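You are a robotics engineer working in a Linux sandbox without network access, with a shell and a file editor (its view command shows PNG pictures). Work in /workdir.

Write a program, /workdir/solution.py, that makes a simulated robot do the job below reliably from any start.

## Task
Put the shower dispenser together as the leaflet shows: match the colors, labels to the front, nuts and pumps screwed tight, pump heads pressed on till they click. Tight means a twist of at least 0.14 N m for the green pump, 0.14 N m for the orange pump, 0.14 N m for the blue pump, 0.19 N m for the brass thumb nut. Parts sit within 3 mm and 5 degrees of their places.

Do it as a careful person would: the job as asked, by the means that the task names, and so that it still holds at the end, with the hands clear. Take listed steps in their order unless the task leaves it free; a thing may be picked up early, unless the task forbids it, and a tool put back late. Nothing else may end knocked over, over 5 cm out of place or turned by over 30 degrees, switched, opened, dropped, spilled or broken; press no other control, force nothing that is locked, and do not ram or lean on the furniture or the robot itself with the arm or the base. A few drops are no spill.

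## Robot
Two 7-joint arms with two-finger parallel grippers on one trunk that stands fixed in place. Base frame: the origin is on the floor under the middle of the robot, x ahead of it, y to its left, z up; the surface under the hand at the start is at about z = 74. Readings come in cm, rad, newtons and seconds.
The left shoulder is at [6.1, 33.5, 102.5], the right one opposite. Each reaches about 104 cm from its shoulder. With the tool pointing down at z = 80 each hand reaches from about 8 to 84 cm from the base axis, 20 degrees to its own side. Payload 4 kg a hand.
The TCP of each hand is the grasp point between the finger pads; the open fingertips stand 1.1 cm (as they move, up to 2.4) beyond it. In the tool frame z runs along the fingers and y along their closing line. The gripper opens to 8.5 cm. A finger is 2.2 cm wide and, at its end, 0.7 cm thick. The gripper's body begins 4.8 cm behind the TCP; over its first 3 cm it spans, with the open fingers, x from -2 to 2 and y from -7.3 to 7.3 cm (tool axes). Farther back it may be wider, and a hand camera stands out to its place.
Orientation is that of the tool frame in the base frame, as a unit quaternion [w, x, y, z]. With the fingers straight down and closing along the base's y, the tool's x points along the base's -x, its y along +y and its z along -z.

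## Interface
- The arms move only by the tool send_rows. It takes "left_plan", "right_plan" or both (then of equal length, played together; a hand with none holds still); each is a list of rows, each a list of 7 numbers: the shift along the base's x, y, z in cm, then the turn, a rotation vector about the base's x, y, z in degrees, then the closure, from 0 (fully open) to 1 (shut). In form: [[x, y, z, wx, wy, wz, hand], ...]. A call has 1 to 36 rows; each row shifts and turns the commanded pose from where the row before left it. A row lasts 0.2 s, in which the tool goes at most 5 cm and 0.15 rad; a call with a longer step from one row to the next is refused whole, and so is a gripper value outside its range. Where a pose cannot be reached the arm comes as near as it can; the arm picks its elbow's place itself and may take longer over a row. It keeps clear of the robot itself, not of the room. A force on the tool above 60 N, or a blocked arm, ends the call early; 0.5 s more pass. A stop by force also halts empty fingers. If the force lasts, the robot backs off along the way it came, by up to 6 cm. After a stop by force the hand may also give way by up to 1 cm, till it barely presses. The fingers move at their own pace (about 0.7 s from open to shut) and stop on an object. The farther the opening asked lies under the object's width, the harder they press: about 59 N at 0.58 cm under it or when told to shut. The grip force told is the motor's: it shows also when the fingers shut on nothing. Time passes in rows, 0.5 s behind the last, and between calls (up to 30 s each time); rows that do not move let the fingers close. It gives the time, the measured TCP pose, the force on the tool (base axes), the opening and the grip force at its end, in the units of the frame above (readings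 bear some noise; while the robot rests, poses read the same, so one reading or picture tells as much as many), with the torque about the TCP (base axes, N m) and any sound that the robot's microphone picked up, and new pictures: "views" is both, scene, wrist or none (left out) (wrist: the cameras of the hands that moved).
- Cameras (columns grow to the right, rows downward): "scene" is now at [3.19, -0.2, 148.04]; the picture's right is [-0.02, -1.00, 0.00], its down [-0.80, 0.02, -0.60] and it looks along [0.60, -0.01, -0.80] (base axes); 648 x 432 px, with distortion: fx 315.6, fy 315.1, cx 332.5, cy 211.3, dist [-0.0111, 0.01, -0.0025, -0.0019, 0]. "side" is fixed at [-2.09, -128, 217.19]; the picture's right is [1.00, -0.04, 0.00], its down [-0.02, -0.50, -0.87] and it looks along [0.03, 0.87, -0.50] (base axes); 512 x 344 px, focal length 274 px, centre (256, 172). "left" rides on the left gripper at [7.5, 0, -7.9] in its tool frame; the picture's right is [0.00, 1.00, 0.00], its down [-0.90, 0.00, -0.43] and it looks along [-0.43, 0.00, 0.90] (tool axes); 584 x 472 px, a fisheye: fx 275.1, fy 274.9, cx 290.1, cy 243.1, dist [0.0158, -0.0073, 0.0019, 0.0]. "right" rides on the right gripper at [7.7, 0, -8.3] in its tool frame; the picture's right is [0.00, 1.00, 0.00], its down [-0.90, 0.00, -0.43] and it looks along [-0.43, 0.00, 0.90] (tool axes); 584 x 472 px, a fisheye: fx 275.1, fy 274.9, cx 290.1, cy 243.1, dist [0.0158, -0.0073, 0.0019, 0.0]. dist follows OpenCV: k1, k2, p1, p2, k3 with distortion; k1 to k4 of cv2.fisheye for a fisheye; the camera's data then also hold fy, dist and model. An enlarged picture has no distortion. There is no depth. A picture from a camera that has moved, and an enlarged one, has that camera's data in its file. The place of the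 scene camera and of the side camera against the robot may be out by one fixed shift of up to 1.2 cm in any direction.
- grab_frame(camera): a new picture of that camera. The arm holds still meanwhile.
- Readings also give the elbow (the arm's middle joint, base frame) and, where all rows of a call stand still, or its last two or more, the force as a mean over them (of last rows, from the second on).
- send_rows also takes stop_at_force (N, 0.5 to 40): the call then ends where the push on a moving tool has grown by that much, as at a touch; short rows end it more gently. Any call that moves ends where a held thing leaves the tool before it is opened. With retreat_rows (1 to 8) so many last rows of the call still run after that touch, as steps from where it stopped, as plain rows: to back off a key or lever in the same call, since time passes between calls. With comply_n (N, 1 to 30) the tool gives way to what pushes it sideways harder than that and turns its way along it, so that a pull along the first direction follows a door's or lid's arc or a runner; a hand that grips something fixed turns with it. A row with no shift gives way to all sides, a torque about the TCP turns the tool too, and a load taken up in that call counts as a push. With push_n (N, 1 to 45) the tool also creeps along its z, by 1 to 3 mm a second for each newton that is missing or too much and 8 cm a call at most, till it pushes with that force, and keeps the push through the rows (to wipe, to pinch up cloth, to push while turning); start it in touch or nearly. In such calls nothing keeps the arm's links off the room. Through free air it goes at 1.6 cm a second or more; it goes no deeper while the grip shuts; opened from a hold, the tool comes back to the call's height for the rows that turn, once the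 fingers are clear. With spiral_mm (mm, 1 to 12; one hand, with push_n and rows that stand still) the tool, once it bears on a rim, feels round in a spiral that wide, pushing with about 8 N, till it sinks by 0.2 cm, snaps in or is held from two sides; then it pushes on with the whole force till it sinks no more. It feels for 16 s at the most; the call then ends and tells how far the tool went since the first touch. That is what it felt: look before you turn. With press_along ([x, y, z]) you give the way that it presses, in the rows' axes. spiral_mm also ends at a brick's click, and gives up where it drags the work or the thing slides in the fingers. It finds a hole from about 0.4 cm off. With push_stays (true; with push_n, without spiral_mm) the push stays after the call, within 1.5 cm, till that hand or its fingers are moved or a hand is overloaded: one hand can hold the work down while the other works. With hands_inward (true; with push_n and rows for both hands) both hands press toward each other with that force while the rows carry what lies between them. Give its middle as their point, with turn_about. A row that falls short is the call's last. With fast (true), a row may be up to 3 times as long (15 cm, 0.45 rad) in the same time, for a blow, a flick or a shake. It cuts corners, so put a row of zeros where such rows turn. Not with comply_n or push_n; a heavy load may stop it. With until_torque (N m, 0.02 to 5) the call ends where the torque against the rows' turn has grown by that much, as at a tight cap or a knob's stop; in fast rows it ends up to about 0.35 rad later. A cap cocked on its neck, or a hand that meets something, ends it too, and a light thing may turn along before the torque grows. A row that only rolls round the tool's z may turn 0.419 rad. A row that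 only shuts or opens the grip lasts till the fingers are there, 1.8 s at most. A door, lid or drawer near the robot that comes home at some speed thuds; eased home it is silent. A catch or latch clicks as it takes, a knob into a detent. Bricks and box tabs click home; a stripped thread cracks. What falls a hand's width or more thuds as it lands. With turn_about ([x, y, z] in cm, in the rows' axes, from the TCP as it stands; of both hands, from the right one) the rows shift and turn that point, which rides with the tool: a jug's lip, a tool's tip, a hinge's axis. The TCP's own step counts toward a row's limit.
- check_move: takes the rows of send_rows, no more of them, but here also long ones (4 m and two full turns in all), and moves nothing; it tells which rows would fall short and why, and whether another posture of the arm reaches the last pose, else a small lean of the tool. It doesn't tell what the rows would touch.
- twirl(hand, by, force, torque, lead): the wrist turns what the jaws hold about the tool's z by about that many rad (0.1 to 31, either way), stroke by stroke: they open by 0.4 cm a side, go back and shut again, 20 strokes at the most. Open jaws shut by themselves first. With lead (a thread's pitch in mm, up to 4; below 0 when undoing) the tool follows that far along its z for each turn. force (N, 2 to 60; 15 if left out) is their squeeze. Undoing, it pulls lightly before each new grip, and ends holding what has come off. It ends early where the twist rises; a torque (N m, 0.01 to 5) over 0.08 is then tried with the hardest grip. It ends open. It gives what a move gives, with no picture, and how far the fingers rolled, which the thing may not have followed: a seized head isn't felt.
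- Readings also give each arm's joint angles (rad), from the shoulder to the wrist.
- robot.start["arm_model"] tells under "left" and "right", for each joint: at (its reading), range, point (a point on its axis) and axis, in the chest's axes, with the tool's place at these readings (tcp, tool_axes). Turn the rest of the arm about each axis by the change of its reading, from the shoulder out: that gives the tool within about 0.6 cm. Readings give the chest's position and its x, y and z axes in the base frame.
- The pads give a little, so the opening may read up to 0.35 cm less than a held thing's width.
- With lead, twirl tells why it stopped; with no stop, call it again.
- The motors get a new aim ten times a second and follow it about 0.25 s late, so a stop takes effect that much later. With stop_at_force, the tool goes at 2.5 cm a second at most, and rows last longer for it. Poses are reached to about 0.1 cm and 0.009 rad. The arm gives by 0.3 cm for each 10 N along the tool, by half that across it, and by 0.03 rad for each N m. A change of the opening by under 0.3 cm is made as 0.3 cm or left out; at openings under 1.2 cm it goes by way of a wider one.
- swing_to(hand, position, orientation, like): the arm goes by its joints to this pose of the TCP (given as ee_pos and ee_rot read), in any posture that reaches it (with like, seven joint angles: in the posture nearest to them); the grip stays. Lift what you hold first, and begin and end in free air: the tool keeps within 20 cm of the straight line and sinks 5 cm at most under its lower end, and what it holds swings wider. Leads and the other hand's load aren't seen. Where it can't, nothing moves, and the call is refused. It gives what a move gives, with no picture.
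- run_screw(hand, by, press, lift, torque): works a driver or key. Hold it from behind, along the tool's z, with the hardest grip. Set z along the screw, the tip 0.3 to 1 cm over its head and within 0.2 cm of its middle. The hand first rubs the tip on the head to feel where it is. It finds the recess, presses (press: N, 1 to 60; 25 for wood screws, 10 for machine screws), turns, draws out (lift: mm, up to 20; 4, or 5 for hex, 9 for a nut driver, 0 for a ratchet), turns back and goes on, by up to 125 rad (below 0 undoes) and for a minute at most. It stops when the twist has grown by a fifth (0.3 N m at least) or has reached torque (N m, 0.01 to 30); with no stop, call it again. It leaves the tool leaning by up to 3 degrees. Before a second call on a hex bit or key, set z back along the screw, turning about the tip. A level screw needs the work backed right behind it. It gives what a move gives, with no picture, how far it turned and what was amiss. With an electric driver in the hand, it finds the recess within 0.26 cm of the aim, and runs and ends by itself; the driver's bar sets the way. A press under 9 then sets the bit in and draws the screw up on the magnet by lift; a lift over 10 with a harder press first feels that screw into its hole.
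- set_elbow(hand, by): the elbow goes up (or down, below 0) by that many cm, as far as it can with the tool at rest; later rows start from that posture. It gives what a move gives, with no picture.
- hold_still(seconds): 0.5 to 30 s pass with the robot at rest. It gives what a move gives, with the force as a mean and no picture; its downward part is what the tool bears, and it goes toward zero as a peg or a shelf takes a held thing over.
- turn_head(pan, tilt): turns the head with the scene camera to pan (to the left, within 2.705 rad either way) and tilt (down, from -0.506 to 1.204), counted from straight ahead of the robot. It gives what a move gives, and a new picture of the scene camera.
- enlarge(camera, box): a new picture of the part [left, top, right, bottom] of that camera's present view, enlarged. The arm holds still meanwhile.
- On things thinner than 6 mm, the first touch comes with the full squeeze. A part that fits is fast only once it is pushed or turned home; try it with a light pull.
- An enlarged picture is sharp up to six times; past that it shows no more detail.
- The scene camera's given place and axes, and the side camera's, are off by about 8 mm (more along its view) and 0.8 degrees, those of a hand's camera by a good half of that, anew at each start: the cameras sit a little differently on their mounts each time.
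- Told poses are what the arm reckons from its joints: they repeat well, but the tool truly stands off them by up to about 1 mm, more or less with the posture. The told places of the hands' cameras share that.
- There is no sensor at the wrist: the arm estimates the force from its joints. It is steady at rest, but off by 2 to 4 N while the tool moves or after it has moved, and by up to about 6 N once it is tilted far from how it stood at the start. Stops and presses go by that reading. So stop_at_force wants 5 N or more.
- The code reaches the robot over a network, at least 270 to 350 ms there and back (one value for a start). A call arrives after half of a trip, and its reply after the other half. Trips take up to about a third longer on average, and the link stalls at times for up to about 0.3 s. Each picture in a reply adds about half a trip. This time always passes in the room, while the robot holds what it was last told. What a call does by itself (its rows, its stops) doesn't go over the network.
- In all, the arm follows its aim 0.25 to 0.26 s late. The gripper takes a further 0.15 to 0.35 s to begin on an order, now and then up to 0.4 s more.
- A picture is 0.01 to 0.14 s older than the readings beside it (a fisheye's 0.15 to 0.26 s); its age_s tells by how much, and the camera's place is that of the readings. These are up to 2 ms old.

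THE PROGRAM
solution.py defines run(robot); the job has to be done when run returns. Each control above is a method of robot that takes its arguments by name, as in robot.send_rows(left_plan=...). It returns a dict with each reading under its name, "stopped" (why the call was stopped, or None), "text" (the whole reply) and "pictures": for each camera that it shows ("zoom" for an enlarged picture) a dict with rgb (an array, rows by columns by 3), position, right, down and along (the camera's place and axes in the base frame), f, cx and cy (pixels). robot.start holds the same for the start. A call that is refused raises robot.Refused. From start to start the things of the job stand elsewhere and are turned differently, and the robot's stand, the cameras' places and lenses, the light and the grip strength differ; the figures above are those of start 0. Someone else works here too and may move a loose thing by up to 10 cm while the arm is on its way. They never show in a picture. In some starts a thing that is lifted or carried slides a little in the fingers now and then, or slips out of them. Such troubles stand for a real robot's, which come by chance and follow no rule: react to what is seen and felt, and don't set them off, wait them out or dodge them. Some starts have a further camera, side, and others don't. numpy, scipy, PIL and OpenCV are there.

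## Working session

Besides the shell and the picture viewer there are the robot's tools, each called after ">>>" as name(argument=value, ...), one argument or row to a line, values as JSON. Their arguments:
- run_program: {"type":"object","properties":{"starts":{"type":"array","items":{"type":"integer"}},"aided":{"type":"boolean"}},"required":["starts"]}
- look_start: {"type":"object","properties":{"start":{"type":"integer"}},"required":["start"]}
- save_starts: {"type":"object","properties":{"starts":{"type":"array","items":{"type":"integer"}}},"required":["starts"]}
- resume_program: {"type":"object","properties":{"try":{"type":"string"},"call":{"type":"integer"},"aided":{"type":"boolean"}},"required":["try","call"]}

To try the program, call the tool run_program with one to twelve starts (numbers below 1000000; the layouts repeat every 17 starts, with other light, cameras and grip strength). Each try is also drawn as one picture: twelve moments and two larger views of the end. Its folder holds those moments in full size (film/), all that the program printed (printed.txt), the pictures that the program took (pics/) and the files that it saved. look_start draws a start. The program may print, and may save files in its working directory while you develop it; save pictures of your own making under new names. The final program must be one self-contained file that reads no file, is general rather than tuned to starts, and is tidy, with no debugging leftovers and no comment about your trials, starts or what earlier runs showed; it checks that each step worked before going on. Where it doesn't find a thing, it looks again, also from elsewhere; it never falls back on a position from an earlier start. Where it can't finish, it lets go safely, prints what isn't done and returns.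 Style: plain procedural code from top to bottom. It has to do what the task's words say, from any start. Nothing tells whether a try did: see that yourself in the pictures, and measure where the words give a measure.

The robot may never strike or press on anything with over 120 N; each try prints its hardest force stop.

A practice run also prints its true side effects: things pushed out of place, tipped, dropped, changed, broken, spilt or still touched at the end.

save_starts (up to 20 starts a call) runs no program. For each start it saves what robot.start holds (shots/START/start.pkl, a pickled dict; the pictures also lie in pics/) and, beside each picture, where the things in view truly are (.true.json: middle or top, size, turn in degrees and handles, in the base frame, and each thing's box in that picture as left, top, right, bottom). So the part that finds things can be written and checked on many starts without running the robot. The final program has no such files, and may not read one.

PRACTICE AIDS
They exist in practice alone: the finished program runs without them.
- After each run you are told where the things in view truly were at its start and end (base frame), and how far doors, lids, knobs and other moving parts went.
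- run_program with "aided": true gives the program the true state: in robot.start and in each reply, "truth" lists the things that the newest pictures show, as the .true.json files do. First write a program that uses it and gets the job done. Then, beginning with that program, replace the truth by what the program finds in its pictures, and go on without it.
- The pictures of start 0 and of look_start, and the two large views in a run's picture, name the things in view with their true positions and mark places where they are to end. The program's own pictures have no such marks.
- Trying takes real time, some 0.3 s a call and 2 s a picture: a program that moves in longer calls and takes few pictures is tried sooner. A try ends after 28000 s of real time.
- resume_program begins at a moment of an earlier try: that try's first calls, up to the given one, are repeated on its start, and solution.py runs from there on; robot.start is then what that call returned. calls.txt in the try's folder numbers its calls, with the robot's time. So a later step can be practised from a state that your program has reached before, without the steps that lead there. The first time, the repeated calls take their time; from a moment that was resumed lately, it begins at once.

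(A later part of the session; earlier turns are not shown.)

>>> run_program(
  starts=[0,1,2,3,4,5,6,7,8,9,10,11],
)

```text
start 0: the program ran to its end; ended at 17 s after 10 calls; force stops 0; side effects: none; picture: runs/005_start0/film.png
truly, at the start (base frame, cm): dispenser holder middle [58.2, 4.0, 80.6], turned 93.0 degrees; green shampoo bottle middle [48.0, -1.1, 80.6], turned 38.0 degrees; orange conditioner bottle middle [57.6, 27.9, 80.6], turned 136.0 degrees; blue body wash bottle middle [68.0, 29.8, 80.6], turned 103.0 degrees; lock bar middle [44.9, 27.4, 74.4], turned 113.0 degrees; green pump middle [67.9, -37.6, 82.1], turned -92.0 degrees; pump head middle [42.9, -12.4, 74.9], turned -62.0 degrees; orange pump middle [68.2, -27.2, 82.1], turned -92.0 degrees; pump head middle [47.3, -30.3, 74.9], turned -86.0 degrees; blue pump middle [68.0, -32.4, 82.1], turned -92.0 degrees; pump head middle [47.4, -36.0, 74.9], turned -86.0 degrees; brass thumb nut middle [49.0, -13.2, 74.7], turned -20.0 degrees; brass thumb nut middle [41.6, -20.5, 74.7], turned -107.0 degrees; shower dispenser leaflet middle [80.2, 1.2, 87.3], turned -92.0 degrees; pump drying stand middle [68.0, -32.4, 79.0], turned -92.0 degrees
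truly, at the end (base frame, cm): dispenser holder middle [58.2, 4.0, 80.6], turned 93.0 degrees; green shampoo bottle middle [48.0, -1.1, 80.6], turned 38.0 degrees; orange conditioner bottle middle [57.6, 27.9, 80.6], turned 136.0 degrees; blue body wash bottle middle [68.0, 29.8, 80.6], turned 103.0 degrees; lock bar middle [44.9, 27.4, 74.4], turned 113.0 degrees; green pump middle [67.9, -37.6, 82.1], turned -92.0 degrees; pump head middle [42.9, -12.4, 74.9], turned -62.0 degrees; orange pump middle [68.2, -27.2, 82.1], turned -92.0 degrees; pump head middle [47.3, -30.3, 74.9], turned -86.0 degrees; blue pump middle [68.0, -32.4, 82.1], turned -92.0 degrees; pump head middle [47.4, -36.0, 74.9], turned -86.0 degrees; brass thumb nut middle [49.0, -13.2, 74.7], turned -20.0 degrees; brass thumb nut middle [41.6, -20.5, 74.7], turned -107.0 degrees; shower dispenser leaflet middle [80.2, 1.2, 87.3], turned -92.0 degrees
start 1798475328.983759
move 4 5.3 2.3 [47.96, 27.9, 108.01] [47.97, -24.02, 107.95] [-0.225, 0.307, -0.482, 1.419, 0.141, 1.452, 2.627] [-0.476, 0.482, -1.115, 1.393, 0.431, 1.524, 2.274] None
pic l1 4.3
pic lg 3.3
pic r1 3.3
pic rg 3.1
move 30 17.9 11.3 [59.97, 33.91, 108.02] [59.96, -8.13, 107.99] [0.168, 0.571, 0.391, 0.991, -0.211, 1.611, -1.237] [0.33, 0.77, -0.33, 0.632, 0.23, 1.766, -0.354] None
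pic l2 3.5
pic r2 3.0
move 16 11.0 16.5 [54.98, 37.96, 108.01] [50.14, -0.13, 107.94] [-0.044, 0.436, 0.101, 1.187, -0.044, 1.52, 0.14] [0.304, 0.71, -0.84, 0.908, 0.513, 1.693, 1.504] None
pic r3 3.5
end 1798475387.1036522

start 1: the program ran to its end; ended at 13 s after 10 calls; force stops 0; side effects: none; picture: runs/005_start1/film.png
truly, at the start (base frame, cm): dispenser holder middle [53.8, -1.7, 80.6], turned -164.0 degrees; green shampoo bottle middle [63.8, 15.3, 80.6], turned -117.0 degrees; orange conditioner bottle middle [55.5, 11.6, 80.6], turned -57.0 degrees; blue body wash bottle middle [65.4, 32.8, 80.6], turned 20.0 degrees; lock bar middle [43.4, 23.4, 74.4], turned 75.0 degrees; green pump middle [64.9, -35.8, 82.1], turned -82.0 degrees; pump head middle [41.5, -15.1, 74.9], turned -55.0 degrees; orange pump middle [63.5, -25.5, 82.1], turned -82.0 degrees; pump head middle [53.8, -26.0, 74.9], turned 49.0 degrees; blue pump middle [64.2, -30.6, 82.1], turned -82.0 degrees; pump head middle [55.0, -33.4, 74.9], turned -26.0 degrees; brass thumb nut middle [44.3, -26.4, 74.7], turned 42.0 degrees; brass thumb nut middle [46.4, -33.6, 74.7], turned -84.0 degrees; pump drying stand middle [64.2, -30.6, 79.0], turned -82.0 degrees
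truly, at the end (base frame, cm): dispenser holder middle [53.8, -1.7, 80.6], turned -164.0 degrees; green shampoo bottle middle [63.8, 15.3, 80.6], turned -117.0 degrees; orange conditioner bottle middle [55.5, 11.6, 80.6], turned -57.0 degrees; blue body wash bottle middle [65.4, 32.8, 80.6], turned 20.0 degrees; lock bar middle [43.4, 23.4, 74.4], turned 75.0 degrees; green pump middle [64.9, -35.8, 82.1], turned -82.0 degrees; pump head middle [41.5, -15.1, 74.9], turned -55.0 degrees; orange pump middle [63.5, -25.5, 82.1], turned -82.0 degrees; pump head middle [53.8, -26.0, 74.9], turned 49.0 degrees; blue pump middle [64.2, -30.6, 82.1], turned -82.0 degrees; pump head middle [55.0, -33.4, 74.9], turned -26.0 degrees; brass thumb nut middle [44.3, -26.4, 74.7], turned 42.0 degrees; brass thumb nut middle [46.4, -33.6, 74.7], turned -84.0 degrees; pump drying stand middle [64.2, -30.6, 79.0], turned -82.0 degrees
start 1798475282.1417644
move 4 5.9 2.4 [48.0, 27.88, 108.07] [48.0, -23.99, 107.99] [-0.305, 0.326, -0.6, 1.414, 0.18, 1.459, 2.587] [1.052, 0.552, 1.442, 1.445, -0.546, 1.609, -3.061] None
pic l1 5.0
pic lg 4.7
pic r1 4.9
pic rg 4.4
move 30 7.9 7.1 [49.97, 29.0, 108.0] [49.47, -22.04, 107.86] [-0.218, 0.349, -0.449, 1.358, 0.145, 1.47, 1.946] [0.965, 1.0, 2.025, 1.382, -1.023, 2.051, -3.063] None
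pic l2 3.9
pic r2 3.7
move 16 10.3 12.2 [45.03, 33.03, 108.01] [39.57, -14.02, 107.85] [-0.88, 0.494, -1.379, 1.51, 0.482, 1.529, 3.068] [1.517, 0.464, 1.546, 1.585, -0.471, 1.55, -1.445] None
pic r3 3.6
end 1798475336.5220466

start 2: the program ran to its end; ended at 16 s after 10 calls; force stops 0; side effects: none; picture: runs/005_start2/film.png
truly, at the start (base frame, cm): dispenser holder middle [53.8, -4.9, 80.6], turned 163.0 degrees; green shampoo bottle middle [54.7, 15.7, 80.6], turned -89.0 degrees; orange conditioner bottle middle [62.4, 12.3, 80.6], turned 80.0 degrees; blue body wash bottle middle [67.4, 30.3, 80.6], turned 180.0 degrees; lock bar middle [43.9, 23.8, 74.4], turned -104.0 degrees; green pump middle [69.8, -38.0, 82.1], turned -74.0 degrees; pump head middle [53.9, -17.5, 74.9], turned -81.0 degrees; orange pump middle [66.9, -28.0, 82.1], turned -74.0 degrees; pump head middle [46.8, -25.0, 74.9], turned -85.0 degrees; blue pump middle [68.3, -33.0, 82.1], turned -74.0 degrees; pump head middle [43.2, -30.7, 74.9], turned -39.0 degrees; brass thumb nut middle [43.0, -15.2, 74.7], turned -99.0 degrees; brass thumb nut middle [47.1, -20.1, 74.7], turned -119.0 degrees; pump drying stand middle [68.3, -33.0, 79.0], turned -74.0 degrees; shower dispenser leaflet middle [80.3, 4.7, 87.3], turned -90.0 degrees
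truly, at the end (base frame, cm): dispenser holder middle [53.8, -4.9, 80.6], turned 163.0 degrees; green shampoo bottle middle [54.7, 15.7, 80.6], turned -89.0 degrees; orange conditioner bottle middle [62.4, 12.3, 80.6], turned 80.0 degrees; blue body wash bottle middle [67.4, 30.3, 80.6], turned 180.0 degrees; lock bar middle [43.9, 23.8, 74.4], turned -104.0 degrees; green pump middle [69.8, -38.0, 82.1], turned -74.0 degrees; pump head middle [53.9, -17.5, 74.9], turned -81.0 degrees; orange pump middle [66.9, -28.0, 82.1], turned -74.0 degrees; pump head middle [46.8, -25.0, 74.9], turned -85.0 degrees; blue pump middle [68.3, -33.0, 82.1], turned -74.0 degrees; pump head middle [43.2, -30.7, 74.9], turned -39.0 degrees; brass thumb nut middle [43.0, -15.2, 74.7], turned -99.0 degrees; brass thumb nut middle [47.1, -20.1, 74.7], turned -119.0 degrees; shower dispenser leaflet middle [80.3, 4.7, 87.3], turned -90.0 degrees
start 1798475327.8397076
move 3 4.6 2.0 [48.02, 27.92, 108.01] [47.98, -24.03, 107.98] [-0.288, 0.321, -0.576, 1.417, 0.173, 1.456, 2.595] [-0.511, 0.522, -1.21, 1.391, 0.485, 1.548, 2.222] None
pic l1 4.7
pic lg 3.3
pic r1 3.0
pic rg 3.0
move 30 16.8 10.7 [60.02, 33.82, 107.94] [60.01, -8.13, 107.94] [0.14, 0.572, 0.328, 0.984, -0.178, 1.611, -1.272] [0.302, 0.778, -0.415, 0.634, 0.288, 1.768, -0.374] None
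pic l2 3.3
pic r2 3.3
move 16 9.1 15.7 [55.06, 37.91, 108.0] [50.01, -0.09, 108.05] [-0.077, 0.438, 0.042, 1.183, -0.016, 1.52, 0.112] [0.286, 0.726, -0.909, 0.908, 0.562, 1.709, 1.478] None
pic r3 2.6
end 1798475381.5499153

start 3: the program ran to its end; ended at 18 s after 10 calls; force stops 0; side effects: none; picture: runs/005_start3/film.png
truly, at the start (base frame, cm): dispenser holder middle [55.5, -5.0, 80.6], turned -90.0 degrees; green shampoo bottle middle [63.8, 15.3, 80.6], turned 55.0 degrees; orange conditioner bottle middle [65.3, -1.0, 80.6], turned -66.0 degrees; blue body wash bottle middle [75.3, 29.8, 80.6], turned 135.0 degrees; lock bar middle [44.9, -2.9, 74.4], turned -94.0 degrees; green pump middle [65.4, -39.0, 82.1], turned -89.0 degrees; pump head middle [66.0, -14.0, 74.9], turned -86.0 degrees; orange pump middle [65.2, -28.6, 82.1], turned -89.0 degrees; pump head middle [46.4, -22.4, 74.9], turned -83.0 degrees; blue pump middle [65.3, -33.8, 82.1], turned -89.0 degrees; pump head middle [48.4, -39.0, 74.9], turned 95.0 degrees; brass thumb nut middle [42.8, -27.7, 74.7], turned -81.0 degrees; brass thumb nut middle [47.6, -32.2, 74.7], turned 86.0 degrees; pump drying stand middle [65.3, -33.8, 79.0], turned -89.0 degrees; shower dispenser leaflet middle [80.8, -5.3, 87.3], turned -88.0 degrees
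truly, at the end (base frame, cm): dispenser holder middle [55.5, -5.0, 80.6], turned -90.0 degrees; green shampoo bottle middle [63.8, 15.3, 80.6], turned 55.0 degrees; orange conditioner bottle middle [65.3, -1.0, 80.6], turned -66.0 degrees; blue body wash bottle middle [75.3, 29.8, 80.6], turned 135.0 degrees; lock bar middle [44.9, -2.9, 74.4], turned -94.0 degrees; green pump middle [65.4, -39.0, 82.1], turned -89.0 degrees; pump head middle [66.0, -14.0, 74.9], turned -86.0 degrees; orange pump middle [65.2, -28.6, 82.1], turned -89.0 degrees; pump head middle [46.4, -22.4, 74.9], turned -83.0 degrees; blue pump middle [65.3, -33.8, 82.1], turned -89.0 degrees; pump head middle [48.4, -39.0, 74.9], turned 95.0 degrees; brass thumb nut middle [42.8, -27.7, 74.7], turned -81.0 degrees; brass thumb nut middle [47.6, -32.2, 74.7], turned 86.0 degrees; shower dispenser leaflet middle [80.8, -5.3, 87.3], turned -88.0 degrees
start 1798475241.2612348
move 4 5.9 2.3 [48.05, 27.84, 107.96] [47.96, -23.99, 108.03] [-0.229, 0.309, -0.485, 1.419, 0.141, 1.449, 2.623] [-0.527, 0.567, -1.295, 1.386, 0.543, 1.583, 2.169] None
pic l1 4.2
pic lg 3.3
pic r1 3.3
pic rg 3.1
move 30 19.5 12.3 [59.94, 33.95, 108.04] [59.94, -8.1, 107.98] [0.166, 0.574, 0.391, 0.984, -0.209, 1.618, -1.241] [0.29, 0.782, -0.468, 0.639, 0.328, 1.77, -0.394] None
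pic l2 3.6
pic r2 4.2
move 16 12.3 17.4 [54.97, 38.03, 108.01] [50.02, -0.07, 107.94] [-0.042, 0.436, 0.103, 1.189, -0.04, 1.518, 0.133] [0.276, 0.74, -0.953, 0.906, 0.592, 1.717, 1.463] None
pic r3 5.9
end 1798475306.5639694

start 4: the program ran to its end; ended at 16 s after 10 calls; force stops 0; side effects: none; picture: runs/005_start4/film.png
truly, at the start (base frame, cm): dispenser holder middle [51.3, -4.6, 80.6], turned -129.0 degrees; green shampoo bottle middle [57.6, 28.3, 80.6], turned -147.0 degrees; orange conditioner bottle middle [56.4, 19.6, 80.6], turned -168.0 degrees; blue body wash bottle middle [68.7, 32.0, 80.6], turned 66.0 degrees; lock bar middle [46.7, 26.8, 74.4], turned -81.0 degrees; green pump middle [68.7, -36.4, 82.1], turned -68.0 degrees; pump head middle [55.0, -20.3, 74.9], turned -95.0 degrees; orange pump middle [64.7, -26.8, 82.1], turned -68.0 degrees; pump head middle [50.8, -28.8, 74.9], turned -86.0 degrees; blue pump middle [66.7, -31.6, 82.1], turned -68.0 degrees; pump head middle [55.9, -35.1, 74.9], turned -74.0 degrees; brass thumb nut middle [40.7, -20.0, 74.7], turned -69.0 degrees; brass thumb nut middle [46.1, -35.6, 74.7], turned 24.0 degrees; pump drying stand middle [66.7, -31.6, 79.0], turned -68.0 degrees
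truly, at the end (base frame, cm): dispenser holder middle [51.3, -4.6, 80.6], turned -129.0 degrees; green shampoo bottle middle [57.6, 28.3, 80.6], turned -147.0 degrees; orange conditioner bottle middle [56.4, 19.6, 80.6], turned -168.0 degrees; blue body wash bottle middle [68.7, 32.0, 80.6], turned 66.0 degrees; lock bar middle [46.7, 26.8, 74.4], turned -81.0 degrees; green pump middle [68.7, -36.4, 82.1], turned -68.0 degrees; pump head middle [55.0, -20.3, 74.9], turned -95.0 degrees; orange pump middle [64.7, -26.8, 82.1], turned -68.0 degrees; pump head middle [50.8, -28.8, 74.9], turned -86.0 degrees; blue pump middle [66.7, -31.6, 82.1], turned -68.0 degrees; pump head middle [55.9, -35.1, 74.9], turned -74.0 degrees; brass thumb nut middle [40.7, -20.0, 74.7], turned -69.0 degrees; brass thumb nut middle [46.1, -35.6, 74.7], turned 24.0 degrees; shower dispenser leaflet middle [80.8, 1.4, 87.3], turned -89.0 degrees
start 1798475240.5925984
move 5 4.7 1.8 [47.97, 28.05, 107.99] [47.93, -24.03, 108.02] [0.01, 0.272, -0.141, 1.431, 0.037, 1.44, 2.724] [-0.506, 0.515, -1.194, 1.391, 0.475, 1.545, 2.229] None
pic l1 3.9
pic lg 3.1
pic r1 3.2
pic rg 2.9
move 30 18.0 10.7 [60.01, 34.01, 108.03] [59.96, -8.09, 107.97] [0.312, 0.614, 0.723, 0.993, -0.394, 1.653, -1.126] [0.305, 0.775, -0.412, 0.637, 0.288, 1.766, -0.377] None
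pic l2 3.8
pic r2 3.3
move 16 11.4 15.8 [55.02, 37.96, 108.0] [50.06, -0.1, 108.0] [0.155, 0.452, 0.44, 1.192, -0.185, 1.538, 0.246] [0.295, 0.716, -0.871, 0.909, 0.534, 1.698, 1.487] None
pic r3 4.5
end 1798475299.2663374

start 5: the program ran to its end; ended at 18 s after 10 calls; force stops 0; side effects: none; picture: runs/005_start5/film.png
truly, at the start (base frame, cm): dispenser holder middle [53.5, -4.3, 80.6], turned -134.0 degrees; green shampoo bottle middle [63.3, 27.7, 80.6], turned 129.0 degrees; orange conditioner bottle middle [56.7, 15.0, 80.6], turned 144.0 degrees; blue body wash bottle middle [54.8, 37.0, 80.6], turned 27.0 degrees; lock bar middle [42.6, 23.8, 74.4], turned 104.0 degrees; green pump middle [74.2, -36.5, 82.1], turned -84.0 degrees; pump head middle [56.9, -20.7, 74.9], turned 179.0 degrees; orange pump middle [73.1, -26.2, 82.1], turned -84.0 degrees; pump head middle [55.4, -29.5, 74.9], turned 32.0 degrees; blue pump middle [73.6, -31.3, 82.1], turned -84.0 degrees; pump head middle [46.0, -37.5, 74.9], turned -47.0 degrees; brass thumb nut middle [41.2, -21.8, 74.7], turned -70.0 degrees; brass thumb nut middle [45.8, -22.6, 74.7], turned 4.0 degrees; pump drying stand middle [73.6, -31.3, 79.0], turned -84.0 degrees; shower dispenser leaflet middle [79.2, 2.3, 87.3], turned -90.0 degrees
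truly, at the end (base frame, cm): dispenser holder middle [53.5, -4.3, 80.6], turned -134.0 degrees; green shampoo bottle middle [63.3, 27.7, 80.6], turned 129.0 degrees; orange conditioner bottle middle [56.7, 15.0, 80.6], turned 144.0 degrees; blue body wash bottle middle [54.8, 37.0, 80.6], turned 27.0 degrees; lock bar middle [42.6, 23.8, 74.4], turned 104.0 degrees; green pump middle [74.2, -36.5, 82.1], turned -84.0 degrees; pump head middle [56.9, -20.7, 74.9], turned 179.0 degrees; orange pump middle [73.1, -26.2, 82.1], turned -84.0 degrees; pump head middle [55.4, -29.5, 74.9], turned 32.0 degrees; blue pump middle [73.6, -31.3, 82.1], turned -84.0 degrees; pump head middle [46.0, -37.5, 74.9], turned -47.0 degrees; brass thumb nut middle [41.2, -21.8, 74.7], turned -70.0 degrees; brass thumb nut middle [45.8, -22.6, 74.7], turned 4.0 degrees; shower dispenser leaflet middle [79.2, 2.3, 87.3], turned -90.0 degrees
start 1798475282.7590299
move 4 6.3 2.3 [47.98, 27.89, 108.04] [47.91, -24.02, 108.0] [-0.11, 0.286, -0.314, 1.426, 0.089, 1.443, 2.681] [-0.504, 0.525, -1.208, 1.388, 0.487, 1.555, 2.22] None
pic l1 5.2
pic lg 4.4
pic r1 5.1
pic rg 4.0
move 30 20.5 12.2 [59.96, 34.01, 108.08] [60.0, -8.15, 108.0] [0.239, 0.59, 0.553, 0.99, -0.298, 1.632, -1.182] [0.307, 0.771, -0.393, 0.641, 0.272, 1.763, -0.368] None
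pic l2 3.7
pic r2 3.9
move 16 10.7 17.4 [54.98, 38.05, 108.04] [50.05, -0.11, 107.96] [0.047, 0.44, 0.255, 1.189, -0.105, 1.527, 0.187] [0.295, 0.721, -0.878, 0.906, 0.538, 1.703, 1.489] None
pic r3 3.6
end 1798475350.1422768

start 6: the program ran to its end; ended at 17 s after 10 calls; force stops 0; side effects: none; picture: runs/005_start6/film.png
truly, at the start (base frame, cm): dispenser holder middle [52.5, -2.6, 80.6], turned -41.0 degrees; green shampoo bottle middle [59.7, 32.0, 80.6], turned 31.0 degrees; orange conditioner bottle middle [57.4, 18.0, 80.6], turned -105.0 degrees; blue body wash bottle middle [70.0, 35.7, 80.6], turned -72.0 degrees; lock bar middle [43.0, 29.3, 74.4], turned -112.0 degrees; green pump middle [70.0, -36.1, 82.1], turned -64.0 degrees; pump head middle [52.6, -18.7, 74.9], turned -95.0 degrees; orange pump middle [65.4, -26.7, 82.1], turned -64.0 degrees; pump head middle [48.9, -29.5, 74.9], turned -18.0 degrees; blue pump middle [67.7, -31.4, 82.1], turned -64.0 degrees; pump head middle [55.4, -35.5, 74.9], turned -65.0 degrees; brass thumb nut middle [45.4, -22.3, 74.7], turned -108.0 degrees; brass thumb nut middle [40.8, -35.2, 74.7], turned -113.0 degrees; pump drying stand middle [67.7, -31.4, 79.0], turned -64.0 degrees; shower dispenser leaflet middle [79.2, 3.1, 87.3], turned -86.0 degrees
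truly, at the end (base frame, cm): dispenser holder middle [52.5, -2.6, 80.6], turned -41.0 degrees; green shampoo bottle middle [59.7, 32.0, 80.6], turned 31.0 degrees; orange conditioner bottle middle [57.4, 18.0, 80.6], turned -105.0 degrees; blue body wash bottle middle [70.0, 35.7, 80.6], turned -72.0 degrees; lock bar middle [43.0, 29.3, 74.4], turned -112.0 degrees; green pump middle [70.0, -36.1, 82.1], turned -64.0 degrees; pump head middle [52.6, -18.7, 74.9], turned -95.0 degrees; orange pump middle [65.4, -26.7, 82.1], turned -64.0 degrees; pump head middle [48.9, -29.5, 74.9], turned -18.0 degrees; blue pump middle [67.7, -31.4, 82.1], turned -64.0 degrees; pump head middle [55.4, -35.5, 74.9], turned -65.0 degrees; brass thumb nut middle [45.4, -22.3, 74.7], turned -108.0 degrees; brass thumb nut middle [40.8, -35.2, 74.7], turned -113.0 degrees; shower dispenser leaflet middle [79.2, 3.1, 87.3], turned -86.0 degrees
start 1798475277.1743147
move 4 6.0 2.2 [48.06, 27.85, 107.94] [47.99, -24.11, 108.01] [-0.105, 0.286, -0.307, 1.426, 0.086, 1.44, 2.677] [-0.532, 0.567, -1.295, 1.388, 0.541, 1.58, 2.175] None
pic l1 5.9
pic lg 3.7
pic r1 4.7
pic rg 4.3
move 30 20.3 11.7 [59.99, 33.98, 108.0] [60.07, -8.08, 108.01] [0.243, 0.592, 0.553, 0.986, -0.297, 1.634, -1.182] [0.293, 0.785, -0.464, 0.628, 0.33, 1.775, -0.391] None
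pic l2 3.9
pic r2 3.1
move 16 10.2 16.7 [54.98, 37.91, 108.04] [50.12, -0.11, 108.02] [0.072, 0.44, 0.293, 1.194, -0.122, 1.525, 0.199] [0.281, 0.74, -0.944, 0.899, 0.59, 1.723, 1.466] None
pic r3 3.8
end 1798475343.0975988

start 7: the program ran to its end; ended at 17 s after 10 calls; force stops 0; side effects: none; picture: runs/005_start7/film.png
truly, at the start (base frame, cm): dispenser holder middle [57.1, 1.0, 80.6], turned -82.0 degrees; green shampoo bottle middle [74.1, 32.8, 80.6], turned 120.0 degrees; orange conditioner bottle middle [42.2, 1.9, 80.6], turned 81.0 degrees; blue body wash bottle middle [65.5, 33.2, 80.6], turned -170.0 degrees; lock bar middle [51.2, 29.6, 74.4], turned -126.0 degrees; green pump middle [65.0, -33.6, 82.1], turned -83.0 degrees; pump head middle [53.6, -17.8, 74.9], turned -51.0 degrees; orange pump middle [63.7, -23.2, 82.1], turned -83.0 degrees; pump head middle [48.4, -25.7, 74.9], turned -114.0 degrees; blue pump middle [64.3, -28.4, 82.1], turned -83.0 degrees; pump head middle [53.6, -39.1, 74.9], turned 166.0 degrees; brass thumb nut middle [41.8, -25.7, 74.7], turned -70.0 degrees; brass thumb nut middle [48.0, -37.0, 74.7], turned -55.0 degrees; pump drying stand middle [64.3, -28.4, 79.0], turned -83.0 degrees; shower dispenser leaflet middle [76.8, 4.2, 87.3], turned -91.0 degrees
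truly, at the end (base frame, cm): dispenser holder middle [57.1, 1.0, 80.6], turned -82.0 degrees; green shampoo bottle middle [74.1, 32.8, 80.6], turned 120.0 degrees; orange conditioner bottle middle [42.2, 1.9, 80.6], turned 81.0 degrees; blue body wash bottle middle [65.5, 33.2, 80.6], turned -170.0 degrees; lock bar middle [51.2, 29.6, 74.4], turned -126.0 degrees; green pump middle [65.0, -33.6, 82.1], turned -83.0 degrees; pump head middle [53.6, -17.8, 74.9], turned -51.0 degrees; orange pump middle [63.7, -23.2, 82.1], turned -83.0 degrees; pump head middle [48.4, -25.7, 74.9], turned -114.0 degrees; blue pump middle [64.3, -28.4, 82.1], turned -83.0 degrees; pump head middle [53.6, -39.1, 74.9], turned 166.0 degrees; brass thumb nut middle [41.8, -25.7, 74.7], turned -70.0 degrees; brass thumb nut middle [48.0, -37.0, 74.7], turned -55.0 degrees; shower dispenser leaflet middle [76.8, 4.2, 87.3], turned -91.0 degrees; pump drying stand middle [64.3, -28.4, 79.0], turned -83.0 degrees
start 1798475322.807157
move 3 5.3 2.1 [48.06, 27.84, 108.0] [47.97, -24.02, 108.0] [-0.286, 0.319, -0.574, 1.419, 0.175, 1.45, 2.595] [-0.483, 0.49, -1.133, 1.391, 0.442, 1.531, 2.262] None
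pic l1 4.0
pic lg 3.6
pic r1 3.6
pic rg 3.3
move 30 18.2 11.8 [59.97, 33.99, 108.0] [59.98, -8.13, 108.02] [0.138, 0.572, 0.328, 0.981, -0.175, 1.614, -1.264] [0.328, 0.771, -0.339, 0.63, 0.241, 1.77, -0.36] None
pic l2 3.5
pic r2 2.9
move 16 9.3 16.8 [55.0, 38.02, 107.99] [50.05, -0.18, 107.98] [-0.079, 0.436, 0.042, 1.189, -0.016, 1.515, 0.115] [0.302, 0.71, -0.852, 0.911, 0.522, 1.693, 1.501] None
pic r3 3.0
end 1798475379.5573342

start 8: the program ran to its end; ended at 16 s after 10 calls; force stops 0; side effects: none; picture: runs/005_start8/film.png
truly, at the start (base frame, cm): dispenser holder middle [61.4, -2.1, 80.6], turned -85.0 degrees; green shampoo bottle middle [63.5, 28.6, 80.6], turned 63.0 degrees; orange conditioner bottle middle [45.8, -5.4, 80.6], turned -70.0 degrees; blue body wash bottle middle [80.3, 33.0, 80.6], turned 84.0 degrees; lock bar middle [49.2, 24.2, 74.4], turned -91.0 degrees; green pump middle [64.9, -37.5, 82.1], turned -84.0 degrees; pump head middle [49.4, -12.8, 74.9], turned -56.0 degrees; orange pump middle [63.9, -27.1, 82.1], turned -84.0 degrees; pump head middle [52.5, -24.1, 74.9], turned -121.0 degrees; blue pump middle [64.4, -32.3, 82.1], turned -84.0 degrees; pump head middle [44.2, -37.7, 74.9], turned -54.0 degrees; brass thumb nut middle [45.1, -22.5, 74.7], turned 160.0 degrees; brass thumb nut middle [38.6, -29.2, 74.7], turned -81.0 degrees; pump drying stand middle [64.4, -32.3, 79.0], turned -84.0 degrees; shower dispenser leaflet middle [78.7, 5.4, 87.3], turned -88.0 degrees
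truly, at the end (base frame, cm): dispenser holder middle [61.4, -2.1, 80.6], turned -85.0 degrees; green shampoo bottle middle [63.5, 28.6, 80.6], turned 63.0 degrees; orange conditioner bottle middle [45.8, -5.4, 80.6], turned -70.0 degrees; blue body wash bottle middle [80.3, 33.0, 80.6], turned 84.0 degrees; lock bar middle [49.2, 24.2, 74.4], turned -91.0 degrees; green pump middle [64.9, -37.5, 82.1], turned -84.0 degrees; pump head middle [49.4, -12.8, 74.9], turned -56.0 degrees; orange pump middle [63.9, -27.1, 82.1], turned -84.0 degrees; pump head middle [52.5, -24.1, 74.9], turned -121.0 degrees; blue pump middle [64.4, -32.3, 82.1], turned -84.0 degrees; pump head middle [44.2, -37.7, 74.9], turned -54.0 degrees; brass thumb nut middle [45.1, -22.5, 74.7], turned 160.0 degrees; brass thumb nut middle [38.6, -29.2, 74.7], turned -81.0 degrees; shower dispenser leaflet middle [78.7, 5.4, 87.3], turned -88.0 degrees
start 1798475280.2424037
move 4 3.9 1.5 [48.02, 28.04, 108.02] [47.99, -24.0, 107.97] [-0.134, 0.288, -0.34, 1.426, 0.091, 1.442, 2.679] [-0.515, 0.55, -1.251, 1.384, 0.515, 1.573, 2.19] None
pic l1 5.3
pic lg 3.7
pic r1 4.6
pic rg 5.0
move 30 19.4 10.4 [60.02, 33.97, 108.04] [59.98, -8.11, 108.01] [0.23, 0.586, 0.529, 0.988, -0.284, 1.628, -1.19] [0.295, 0.778, -0.449, 0.637, 0.316, 1.768, -0.386] None
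pic l2 3.9
pic r2 3.3
move 16 10.0 15.4 [55.03, 38.01, 107.97] [50.08, -0.14, 107.97] [0.03, 0.442, 0.229, 1.187, -0.099, 1.527, 0.187] [0.278, 0.733, -0.935, 0.908, 0.579, 1.712, 1.473] None
pic r3 3.8
end 1798475343.0937448

start 9: the program ran to its end; ended at 13 s after 10 calls; force stops 0; side effects: none; picture: runs/005_start9/film.png
truly, at the start (base frame, cm): dispenser holder middle [50.7, -6.2, 80.6], turned -19.0 degrees; green shampoo bottle middle [58.2, 25.6, 80.6], turned 48.0 degrees; orange conditioner bottle middle [55.1, 9.4, 80.6], turned -72.0 degrees; blue body wash bottle middle [63.9, 7.3, 80.6], turned 180.0 degrees; lock bar middle [44.1, 24.0, 74.4], turned -80.0 degrees; green pump middle [71.4, -41.4, 82.1], turned -97.0 degrees; pump head middle [51.8, -20.4, 74.9], turned 105.0 degrees; orange pump middle [72.6, -31.1, 82.1], turned -97.0 degrees; pump head middle [60.9, -24.8, 74.9], turned -117.0 degrees; blue pump middle [72.0, -36.2, 82.1], turned -97.0 degrees; pump head middle [57.3, -40.4, 74.9], turned -52.0 degrees; brass thumb nut middle [43.5, -27.8, 74.7], turned -77.0 degrees; brass thumb nut middle [40.0, -36.1, 74.7], turned -120.0 degrees; pump drying stand middle [72.0, -36.2, 79.0], turned -97.0 degrees; shower dispenser leaflet middle [79.7, -3.1, 87.3], turned -88.0 degrees
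truly, at the end (base frame, cm): dispenser holder middle [50.7, -6.2, 80.6], turned -19.0 degrees; green shampoo bottle middle [58.2, 25.6, 80.6], turned 48.0 degrees; orange conditioner bottle middle [55.1, 9.4, 80.6], turned -72.0 degrees; blue body wash bottle middle [63.9, 7.3, 80.6], turned 180.0 degrees; lock bar middle [44.1, 24.0, 74.4], turned -80.0 degrees; green pump middle [71.4, -41.4, 82.1], turned -97.0 degrees; pump head middle [51.8, -20.4, 74.9], turned 105.0 degrees; orange pump middle [72.6, -31.1, 82.1], turned -97.0 degrees; pump head middle [60.9, -24.8, 74.9], turned -117.0 degrees; blue pump middle [72.0, -36.2, 82.1], turned -97.0 degrees; pump head middle [57.3, -40.4, 74.9], turned -52.0 degrees; brass thumb nut middle [43.5, -27.8, 74.7], turned -77.0 degrees; brass thumb nut middle [40.0, -36.1, 74.7], turned -120.0 degrees
start 1798475240.6363535
move 5 6.1 2.5 [48.04, 28.02, 108.01] [48.0, -24.06, 107.98] [-0.051, 0.278, -0.229, 1.429, 0.065, 1.438, 2.704] [1.059, 0.569, 1.475, 1.447, -0.565, 1.62, -3.037] None
pic l1 4.2
pic lg 3.3
pic r1 3.1
pic rg 3.1
move 30 7.3 7.2 [50.02, 29.04, 107.96] [49.51, -22.15, 107.86] [0.016, 0.318, -0.101, 1.368, 0.028, 1.457, 2.054] [0.965, 1.0, 2.028, 1.386, -1.026, 2.049, -3.063] None
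pic l2 4.1
pic r2 3.5
move 16 12.0 12.6 [45.05, 33.11, 107.95] [39.56, -14.1, 107.88] [-0.878, 0.501, -1.389, 1.511, 0.494, 1.534, 3.061] [1.517, 0.457, 1.536, 1.585, -0.464, 1.546, -1.45] None
pic r3 4.5
end 1798475292.01749

start 10: the program ran to its end; ended at 17 s after 10 calls; force stops 0; side effects: none; picture: runs/005_start10/film.png
truly, at the start (base frame, cm): dispenser holder middle [60.8, 5.3, 80.6], turned -71.0 degrees; green shampoo bottle middle [38.8, 26.5, 80.6], turned 106.0 degrees; orange conditioner bottle middle [42.2, 4.0, 80.6], turned -79.0 degrees; blue body wash bottle middle [70.2, 29.4, 80.6], turned -128.0 degrees; lock bar middle [47.1, 29.3, 74.4], turned -93.0 degrees; green pump middle [63.6, -27.7, 82.1], turned -91.0 degrees; pump head middle [52.7, -12.1, 74.9], turned -104.0 degrees; orange pump middle [63.8, -17.3, 82.1], turned -91.0 degrees; pump head middle [52.8, -23.7, 74.9], turned 35.0 degrees; blue pump middle [63.7, -22.5, 82.1], turned -91.0 degrees; pump head middle [50.6, -34.9, 74.9], turned -139.0 degrees; brass thumb nut middle [40.0, -10.5, 74.7], turned -78.0 degrees; brass thumb nut middle [41.2, -32.9, 74.7], turned -111.0 degrees; pump drying stand middle [63.7, -22.5, 79.0], turned -91.0 degrees; shower dispenser leaflet middle [80.8, -3.5, 87.3], turned -88.0 degrees
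truly, at the end (base frame, cm): dispenser holder middle [60.8, 5.3, 80.6], turned -71.0 degrees; green shampoo bottle middle [38.8, 26.5, 80.6], turned 106.0 degrees; orange conditioner bottle middle [42.2, 4.0, 80.6], turned -79.0 degrees; blue body wash bottle middle [70.2, 29.4, 80.6], turned -128.0 degrees; lock bar middle [47.1, 29.3, 74.4], turned -93.0 degrees; green pump middle [63.6, -27.7, 82.1], turned -91.0 degrees; pump head middle [52.7, -12.1, 74.9], turned -104.0 degrees; orange pump middle [63.8, -17.3, 82.1], turned -91.0 degrees; pump head middle [52.8, -23.7, 74.9], turned 35.0 degrees; blue pump middle [63.7, -22.5, 82.1], turned -91.0 degrees; pump head middle [50.6, -34.9, 74.9], turned -139.0 degrees; brass thumb nut middle [40.0, -10.5, 74.7], turned -78.0 degrees; brass thumb nut middle [41.2, -32.9, 74.7], turned -111.0 degrees; shower dispenser leaflet middle [80.8, -3.5, 87.3], turned -88.0 degrees; pump drying stand middle [63.7, -22.5, 79.0], turned -91.0 degrees
start 1798475326.6536515
move 4 4.5 1.7 [48.02, 27.99, 108.02] [48.04, -23.99, 108.04] [-0.213, 0.304, -0.456, 1.419, 0.127, 1.45, 2.642] [-0.511, 0.525, -1.216, 1.389, 0.49, 1.55, 2.217] None
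pic l1 4.1
pic lg 3.3
pic r1 3.3
pic rg 3.2
move 30 17.2 10.8 [59.98, 33.93, 107.94] [59.98, -8.13, 107.96] [0.176, 0.578, 0.412, 0.984, -0.222, 1.618, -1.234] [0.3, 0.778, -0.424, 0.637, 0.295, 1.768, -0.375] None
pic l2 3.3
pic r2 3.1
move 16 11.6 16.0 [54.99, 37.96, 108.01] [50.0, -0.11, 108.03] [-0.033, 0.438, 0.12, 1.187, -0.054, 1.522, 0.141] [0.291, 0.73, -0.908, 0.901, 0.562, 1.714, 1.48] None
pic r3 3.3
end 1798475383.568719

start 11: the program ran to its end; ended at 16 s after 10 calls; force stops 0; side effects: none; picture: runs/005_start11/film.png
truly, at the start (base frame, cm): dispenser holder middle [51.9, -3.5, 80.6], turned -157.0 degrees; green shampoo bottle middle [54.7, 21.7, 80.6], turned 133.0 degrees; orange conditioner bottle middle [67.8, 38.6, 80.6], turned 124.0 degrees; blue body wash bottle middle [55.5, 34.9, 80.6], turned -29.0 degrees; lock bar middle [42.8, 29.4, 74.4], turned -105.0 degrees; green pump middle [62.6, -30.4, 82.1], turned -90.0 degrees; pump head middle [49.0, -14.8, 74.9], turned -89.0 degrees; orange pump middle [62.7, -20.0, 82.1], turned -90.0 degrees; pump head middle [48.1, -25.6, 74.9], turned -94.0 degrees; blue pump middle [62.7, -25.2, 82.1], turned -90.0 degrees; pump head middle [47.1, -32.5, 74.9], turned -118.0 degrees; brass thumb nut middle [40.8, -22.1, 74.7], turned 150.0 degrees; brass thumb nut middle [39.6, -27.2, 74.7], turned 5.0 degrees; pump drying stand middle [62.7, -25.2, 79.0], turned -90.0 degrees; shower dispenser leaflet middle [77.9, 12.2, 87.3], turned -91.0 degrees
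truly, at the end (base frame, cm): dispenser holder middle [51.9, -3.5, 80.6], turned -157.0 degrees; green shampoo bottle middle [54.7, 21.7, 80.6], turned 133.0 degrees; orange conditioner bottle middle [67.8, 38.6, 80.6], turned 124.0 degrees; blue body wash bottle middle [55.5, 34.9, 80.6], turned -29.0 degrees; lock bar middle [42.8, 29.4, 74.4], turned -105.0 degrees; green pump middle [62.6, -30.4, 82.1], turned -90.0 degrees; pump head middle [49.0, -14.8, 74.9], turned -89.0 degrees; orange pump middle [62.7, -20.0, 82.1], turned -90.0 degrees; pump head middle [48.1, -25.6, 74.9], turned -94.0 degrees; blue pump middle [62.7, -25.2, 82.1], turned -90.0 degrees; pump head middle [47.1, -32.5, 74.9], turned -118.0 degrees; brass thumb nut middle [40.8, -22.1, 74.7], turned 150.0 degrees; brass thumb nut middle [39.6, -27.2, 74.7], turned 5.0 degrees; shower dispenser leaflet middle [77.9, 12.2, 87.3], turned -91.0 degrees; pump drying stand middle [62.7, -25.2, 79.0], turned -90.0 degrees
start 1798475241.5595431
move 4 4.2 1.6 [47.95, 27.99, 107.98] [47.96, -23.97, 108.05] [-0.367, 0.333, -0.688, 1.426, 0.211, 1.45, 2.564] [-0.454, 0.461, -1.058, 1.389, 0.396, 1.517, 2.306] None
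pic l1 4.1
pic lg 3.2
pic r1 2.8
pic rg 3.0
move 30 16.8 10.4 [60.02, 33.97, 107.94] [60.01, -8.1, 108.0] [0.101, 0.567, 0.255, 0.984, -0.141, 1.606, -1.292] [0.342, 0.77, -0.293, 0.627, 0.206, 1.77, -0.34] None
pic l2 4.1
pic r2 3.1
move 16 11.2 15.4 [55.0, 37.95, 107.94] [50.06, -0.11, 108.02] [-0.117, 0.44, -0.028, 1.185, 0.016, 1.518, 0.093] [0.318, 0.698, -0.799, 0.908, 0.487, 1.686, 1.517] None
pic r3 3.9
end 1798475297.7738695
```

```bash
cd /workdir; ls runs; cat runs/005*/printed.txt; grep -h -e ^start -e ^end runs/0*/printed.txt
```

```text
002_start0
003_start0
004_start0
005_start0
005_start1
005_start10
005_start11
005_start2
005_start3
005_start4
005_start5
005_start6
005_start7
005_start8
005_start9
start 1798475328.983759
move 4 5.3 2.3 [47.96, 27.9, 108.01] [47.97, -24.02, 107.95] [-0.225, 0.307, -0.482, 1.419, 0.141, 1.452, 2.627] [-0.476, 0.482, -1.115, 1.393, 0.431, 1.524, 2.274] None
pic l1 4.3
pic lg 3.3
pic r1 3.3
pic rg 3.1
move 30 17.9 11.3 [59.97, 33.91, 108.02] [59.96, -8.13, 107.99] [0.168, 0.571, 0.391, 0.991, -0.211, 1.611, -1.237] [0.33, 0.77, -0.33, 0.632, 0.23, 1.766, -0.354] None
pic l2 3.5
pic r2 3.0
move 16 11.0 16.5 [54.98, 37.96, 108.01] [50.14, -0.13, 107.94] [-0.044, 0.436, 0.101, 1.187, -0.044, 1.52, 0.14] [0.304, 0.71, -0.84, 0.908, 0.513, 1.693, 1.504] None
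pic r3 3.5
end 1798475387.1036522
start 1798475282.1417644
move 4 5.9 2.4 [48.0, 27.88, 108.07] [48.0, -23.99, 107.99] [-0.305, 0.326, -0.6, 1.414, 0.18, 1.459, 2.587] [1.052, 0.552, 1.442, 1.445, -0.546, 1.609, -3.061] None
pic l1 5.0
pic lg 4.7
pic r1 4.9
pic rg 4.4
move 30 7.9 7.1 [49.97, 29.0, 108.0] [49.47, -22.04, 107.86] [-0.218, 0.349, -0.449, 1.358, 0.145, 1.47, 1.946] [0.965, 1.0, 2.025, 1.382, -1.023, 2.051, -3.063] None
pic l2 3.9
pic r2 3.7
move 16 10.3 12.2 [45.03, 33.03, 108.01] [39.57, -14.02, 107.85] [-0.88, 0.494, -1.379, 1.51, 0.482, 1.529, 3.068] [1.517, 0.464, 1.546, 1.585, -0.471, 1.55, -1.445] None
pic r3 3.6
end 1798475336.5220466
start 1798475326.6536515
move 4 4.5 1.7 [48.02, 27.99, 108.02] [48.04, -23.99, 108.04] [-0.213, 0.304, -0.456, 1.419, 0.127, 1.45, 2.642] [-0.511, 0.525, -1.216, 1.389, 0.49, 1.55, 2.217] None
pic l1 4.1
pic lg 3.3
pic r1 3.3
pic rg 3.2
move 30 17.2 10.8 [59.98, 33.93, 107.94] [59.98, -8.13, 107.96] [0.176, 0.578, 0.412, 0.984, -0.222, 1.618, -1.234] [0.3, 0.778, -0.424, 0.637, 0.295, 1.768, -0.375] None
pic l2 3.3
pic r2 3.1
move 16 11.6 16.0 [54.99, 37.96, 108.01] [50.0, -0.11, 108.03] [-0.033, 0.438, 0.12, 1.187, -0.054, 1.522, 0.141] [0.291, 0.73, -0.908, 0.901, 0.562, 1.714, 1.48] None
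pic r3 3.3
end 1798475383.568719
start 1798475241.5595431
move 4 4.2 1.6 [47.95, 27.99, 107.98] [47.96, -23.97, 108.05] [-0.367, 0.333, -0.688, 1.426, 0.211, 1.45, 2.564] [-0.454, 0.461, -1.058, 1.389, 0.396, 1.517, 2.306] None
pic l1 4.1
pic lg 3.2
pic r1 2.8
pic rg 3.0
move 30 16.8 10.4 [60.02, 33.97, 107.94] [60.01, -8.1, 108.0] [0.101, 0.567, 0.255, 0.984, -0.141, 1.606, -1.292] [0.342, 0.77, -0.293, 0.627, 0.206, 1.77, -0.34] None
pic l2 4.1
pic r2 3.1
move 16 11.2 15.4 [55.0, 37.95, 107.94] [50.06, -0.11, 108.02] [-0.117, 0.44, -0.028, 1.185, 0.016, 1.518, 0.093] [0.318, 0.698, -0.799, 0.908, 0.487, 1.686, 1.517] None
pic r3 3.9
end 1798475297.7738695
start 1798475327.8397076
move 3 4.6 2.0 [48.02, 27.92, 108.01] [47.98, -24.03, 107.98] [-0.288, 0.321, -0.576, 1.417, 0.173, 1.456, 2.595] [-0.511, 0.522, -1.21, 1.391, 0.485, 1.548, 2.222] None
pic l1 4.7
pic lg 3.3
pic r1 3.0
pic rg 3.0
move 30 16.8 10.7 [60.02, 33.82, 107.94] [60.01, -8.13, 107.94] [0.14, 0.572, 0.328, 0.984, -0.178, 1.611, -1.272] [0.302, 0.778, -0.415, 0.634, 0.288, 1.768, -0.374] None
pic l2 3.3
pic r2 3.3
move 16 9.1 15.7 [55.06, 37.91, 108.0] [50.01, -0.09, 108.05] [-0.077, 0.438, 0.042, 1.183, -0.016, 1.52, 0.112] [0.286, 0.726, -0.909, 0.908, 0.562, 1.709, 1.478] None
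pic r3 2.6
end 1798475381.5499153
start 1798475241.2612348
move 4 5.9 2.3 [48.05, 27.84, 107.96] [47.96, -23.99, 108.03] [-0.229, 0.309, -0.485, 1.419, 0.141, 1.449, 2.623] [-0.527, 0.567, -1.295, 1.386, 0.543, 1.583, 2.169] None
pic l1 4.2
pic lg 3.3
pic r1 3.3
pic rg 3.1
move 30 19.5 12.3 [59.94, 33.95, 108.04] [59.94, -8.1, 107.98] [0.166, 0.574, 0.391, 0.984, -0.209, 1.618, -1.241] [0.29, 0.782, -0.468, 0.639, 0.328, 1.77, -0.394] None
pic l2 3.6
pic r2 4.2
move 16 12.3 17.4 [54.97, 38.03, 108.01] [50.02, -0.07, 107.94] [-0.042, 0.436, 0.103, 1.189, -0.04, 1.518, 0.133] [0.276, 0.74, -0.953, 0.906, 0.592, 1.717, 1.463] None
pic r3 5.9
end 1798475306.5639694
start 1798475240.5925984
move 5 4.7 1.8 [47.97, 28.05, 107.99] [47.93, -24.03, 108.02] [0.01, 0.272, -0.141, 1.431, 0.037, 1.44, 2.724] [-0.506, 0.515, -1.194, 1.391, 0.475, 1.545, 2.229] None
pic l1 3.9
pic lg 3.1
pic r1 3.2
pic rg 2.9
move 30 18.0 10.7 [60.01, 34.01, 108.03] [59.96, -8.09, 107.97] [0.312, 0.614, 0.723, 0.993, -0.394, 1.653, -1.126] [0.305, 0.775, -0.412, 0.637, 0.288, 1.766, -0.377] None
pic l2 3.8
pic r2 3.3
move 16 11.4 15.8 [55.02, 37.96, 108.0] [50.06, -0.1, 108.0] [0.155, 0.452, 0.44, 1.192, -0.185, 1.538, 0.246] [0.295, 0.716, -0.871, 0.909, 0.534, 1.698, 1.487] None
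pic r3 4.5
end 1798475299.2663374
start 1798475282.7590299
move 4 6.3 2.3 [47.98, 27.89, 108.04] [47.91, -24.02, 108.0] [-0.11, 0.286, -0.314, 1.426, 0.089, 1.443, 2.681] [-0.504, 0.525, -1.208, 1.388, 0.487, 1.555, 2.22] None
pic l1 5.2
pic lg 4.4
pic r1 5.1
pic rg 4.0
move 30 20.5 12.2 [59.96, 34.01, 108.08] [60.0, -8.15, 108.0] [0.239, 0.59, 0.553, 0.99, -0.298, 1.632, -1.182] [0.307, 0.771, -0.393, 0.641, 0.272, 1.763, -0.368] None
pic l2 3.7
pic r2 3.9
move 16 10.7 17.4 [54.98, 38.05, 108.04] [50.05, -0.11, 107.96] [0.047, 0.44, 0.255, 1.189, -0.105, 1.527, 0.187] [0.295, 0.721, -0.878, 0.906, 0.538, 1.703, 1.489] None
pic r3 3.6
end 1798475350.1422768
start 1798475277.1743147
move 4 6.0 2.2 [48.06, 27.85, 107.94] [47.99, -24.11, 108.01] [-0.105, 0.286, -0.307, 1.426, 0.086, 1.44, 2.677] [-0.532, 0.567, -1.295, 1.388, 0.541, 1.58, 2.175] None
pic l1 5.9
pic lg 3.7
pic r1 4.7
pic rg 4.3
move 30 20.3 11.7 [59.99, 33.98, 108.0] [60.07, -8.08, 108.01] [0.243, 0.592, 0.553, 0.986, -0.297, 1.634, -1.182] [0.293, 0.785, -0.464, 0.628, 0.33, 1.775, -0.391] None
pic l2 3.9
pic r2 3.1
move 16 10.2 16.7 [54.98, 37.91, 108.04] [50.12, -0.11, 108.02] [0.072, 0.44, 0.293, 1.194, -0.122, 1.525, 0.199] [0.281, 0.74, -0.944, 0.899, 0.59, 1.723, 1.466] None
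pic r3 3.8
end 1798475343.0975988
start 1798475322.807157
move 3 5.3 2.1 [48.06, 27.84, 108.0] [47.97, -24.02, 108.0] [-0.286, 0.319, -0.574, 1.419, 0.175, 1.45, 2.595] [-0.483, 0.49, -1.133, 1.391, 0.442, 1.531, 2.262] None
pic l1 4.0
pic lg 3.6
pic r1 3.6
pic rg 3.3
move 30 18.2 11.8 [59.97, 33.99, 108.0] [59.98, -8.13, 108.02] [0.138, 0.572, 0.328, 0.981, -0.175, 1.614, -1.264] [0.328, 0.771, -0.339, 0.63, 0.241, 1.77, -0.36] None
pic l2 3.5
pic r2 2.9
move 16 9.3 16.8 [55.0, 38.02, 107.99] [50.05, -0.18, 107.98] [-0.079, 0.436, 0.042, 1.189, -0.016, 1.515, 0.115] [0.302, 0.71, -0.852, 0.911, 0.522, 1.693, 1.501] None
pic r3 3.0
end 1798475379.5573342
start 1798475280.2424037
move 4 3.9 1.5 [48.02, 28.04, 108.02] [47.99, -24.0, 107.97] [-0.134, 0.288, -0.34, 1.426, 0.091, 1.442, 2.679] [-0.515, 0.55, -1.251, 1.384, 0.515, 1.573, 2.19] None
pic l1 5.3
pic lg 3.7
pic r1 4.6
pic rg 5.0
move 30 19.4 10.4 [60.02, 33.97, 108.04] [59.98, -8.11, 108.01] [0.23, 0.586, 0.529, 0.988, -0.284, 1.628, -1.19] [0.295, 0.778, -0.449, 0.637, 0.316, 1.768, -0.386] None
pic l2 3.9
pic r2 3.3
move 16 10.0 15.4 [55.03, 38.01, 107.97] [50.08, -0.14, 107.97] [0.03, 0.442, 0.229, 1.187, -0.099, 1.527, 0.187] [0.278, 0.733, -0.935, 0.908, 0.579, 1.712, 1.473] None
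pic r3 3.8
end 1798475343.0937448
start 1798475240.6363535
move 5 6.1 2.5 [48.04, 28.02, 108.01] [48.0, -24.06, 107.98] [-0.051, 0.278, -0.229, 1.429, 0.065, 1.438, 2.704] [1.059, 0.569, 1.475, 1.447, -0.565, 1.62, -3.037] None
pic l1 4.2
pic lg 3.3
pic r1 3.1
pic rg 3.1
move 30 7.3 7.2 [50.02, 29.04, 107.96] [49.51, -22.15, 107.86] [0.016, 0.318, -0.101, 1.368, 0.028, 1.457, 2.054] [0.965, 1.0, 2.028, 1.386, -1.026, 2.049, -3.063] None
pic l2 4.1
pic r2 3.5
move 16 12.0 12.6 [45.05, 33.11, 107.95] [39.56, -14.1, 107.88] [-0.878, 0.501, -1.389, 1.511, 0.494, 1.534, 3.061] [1.517, 0.457, 1.536, 1.585, -0.464, 1.546, -1.45] None
pic r3 4.5
end 1798475292.01749
start 1798475328.983759
end 1798475387.1036522
start 1798475282.1417644
end 1798475336.5220466
start 1798475326.6536515
end 1798475383.568719
start 1798475241.5595431
end 1798475297.7738695
start 1798475327.8397076
end 1798475381.5499153
start 1798475241.2612348
end 1798475306.5639694
start 1798475240.5925984
end 1798475299.2663374
start 1798475282.7590299
end 1798475350.1422768
start 1798475277.1743147
end 1798475343.0975988
start 1798475322.807157
end 1798475379.5573342
start 1798475280.2424037
end 1798475343.0937448
start 1798475240.6363535
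end 1798475292.01749
```

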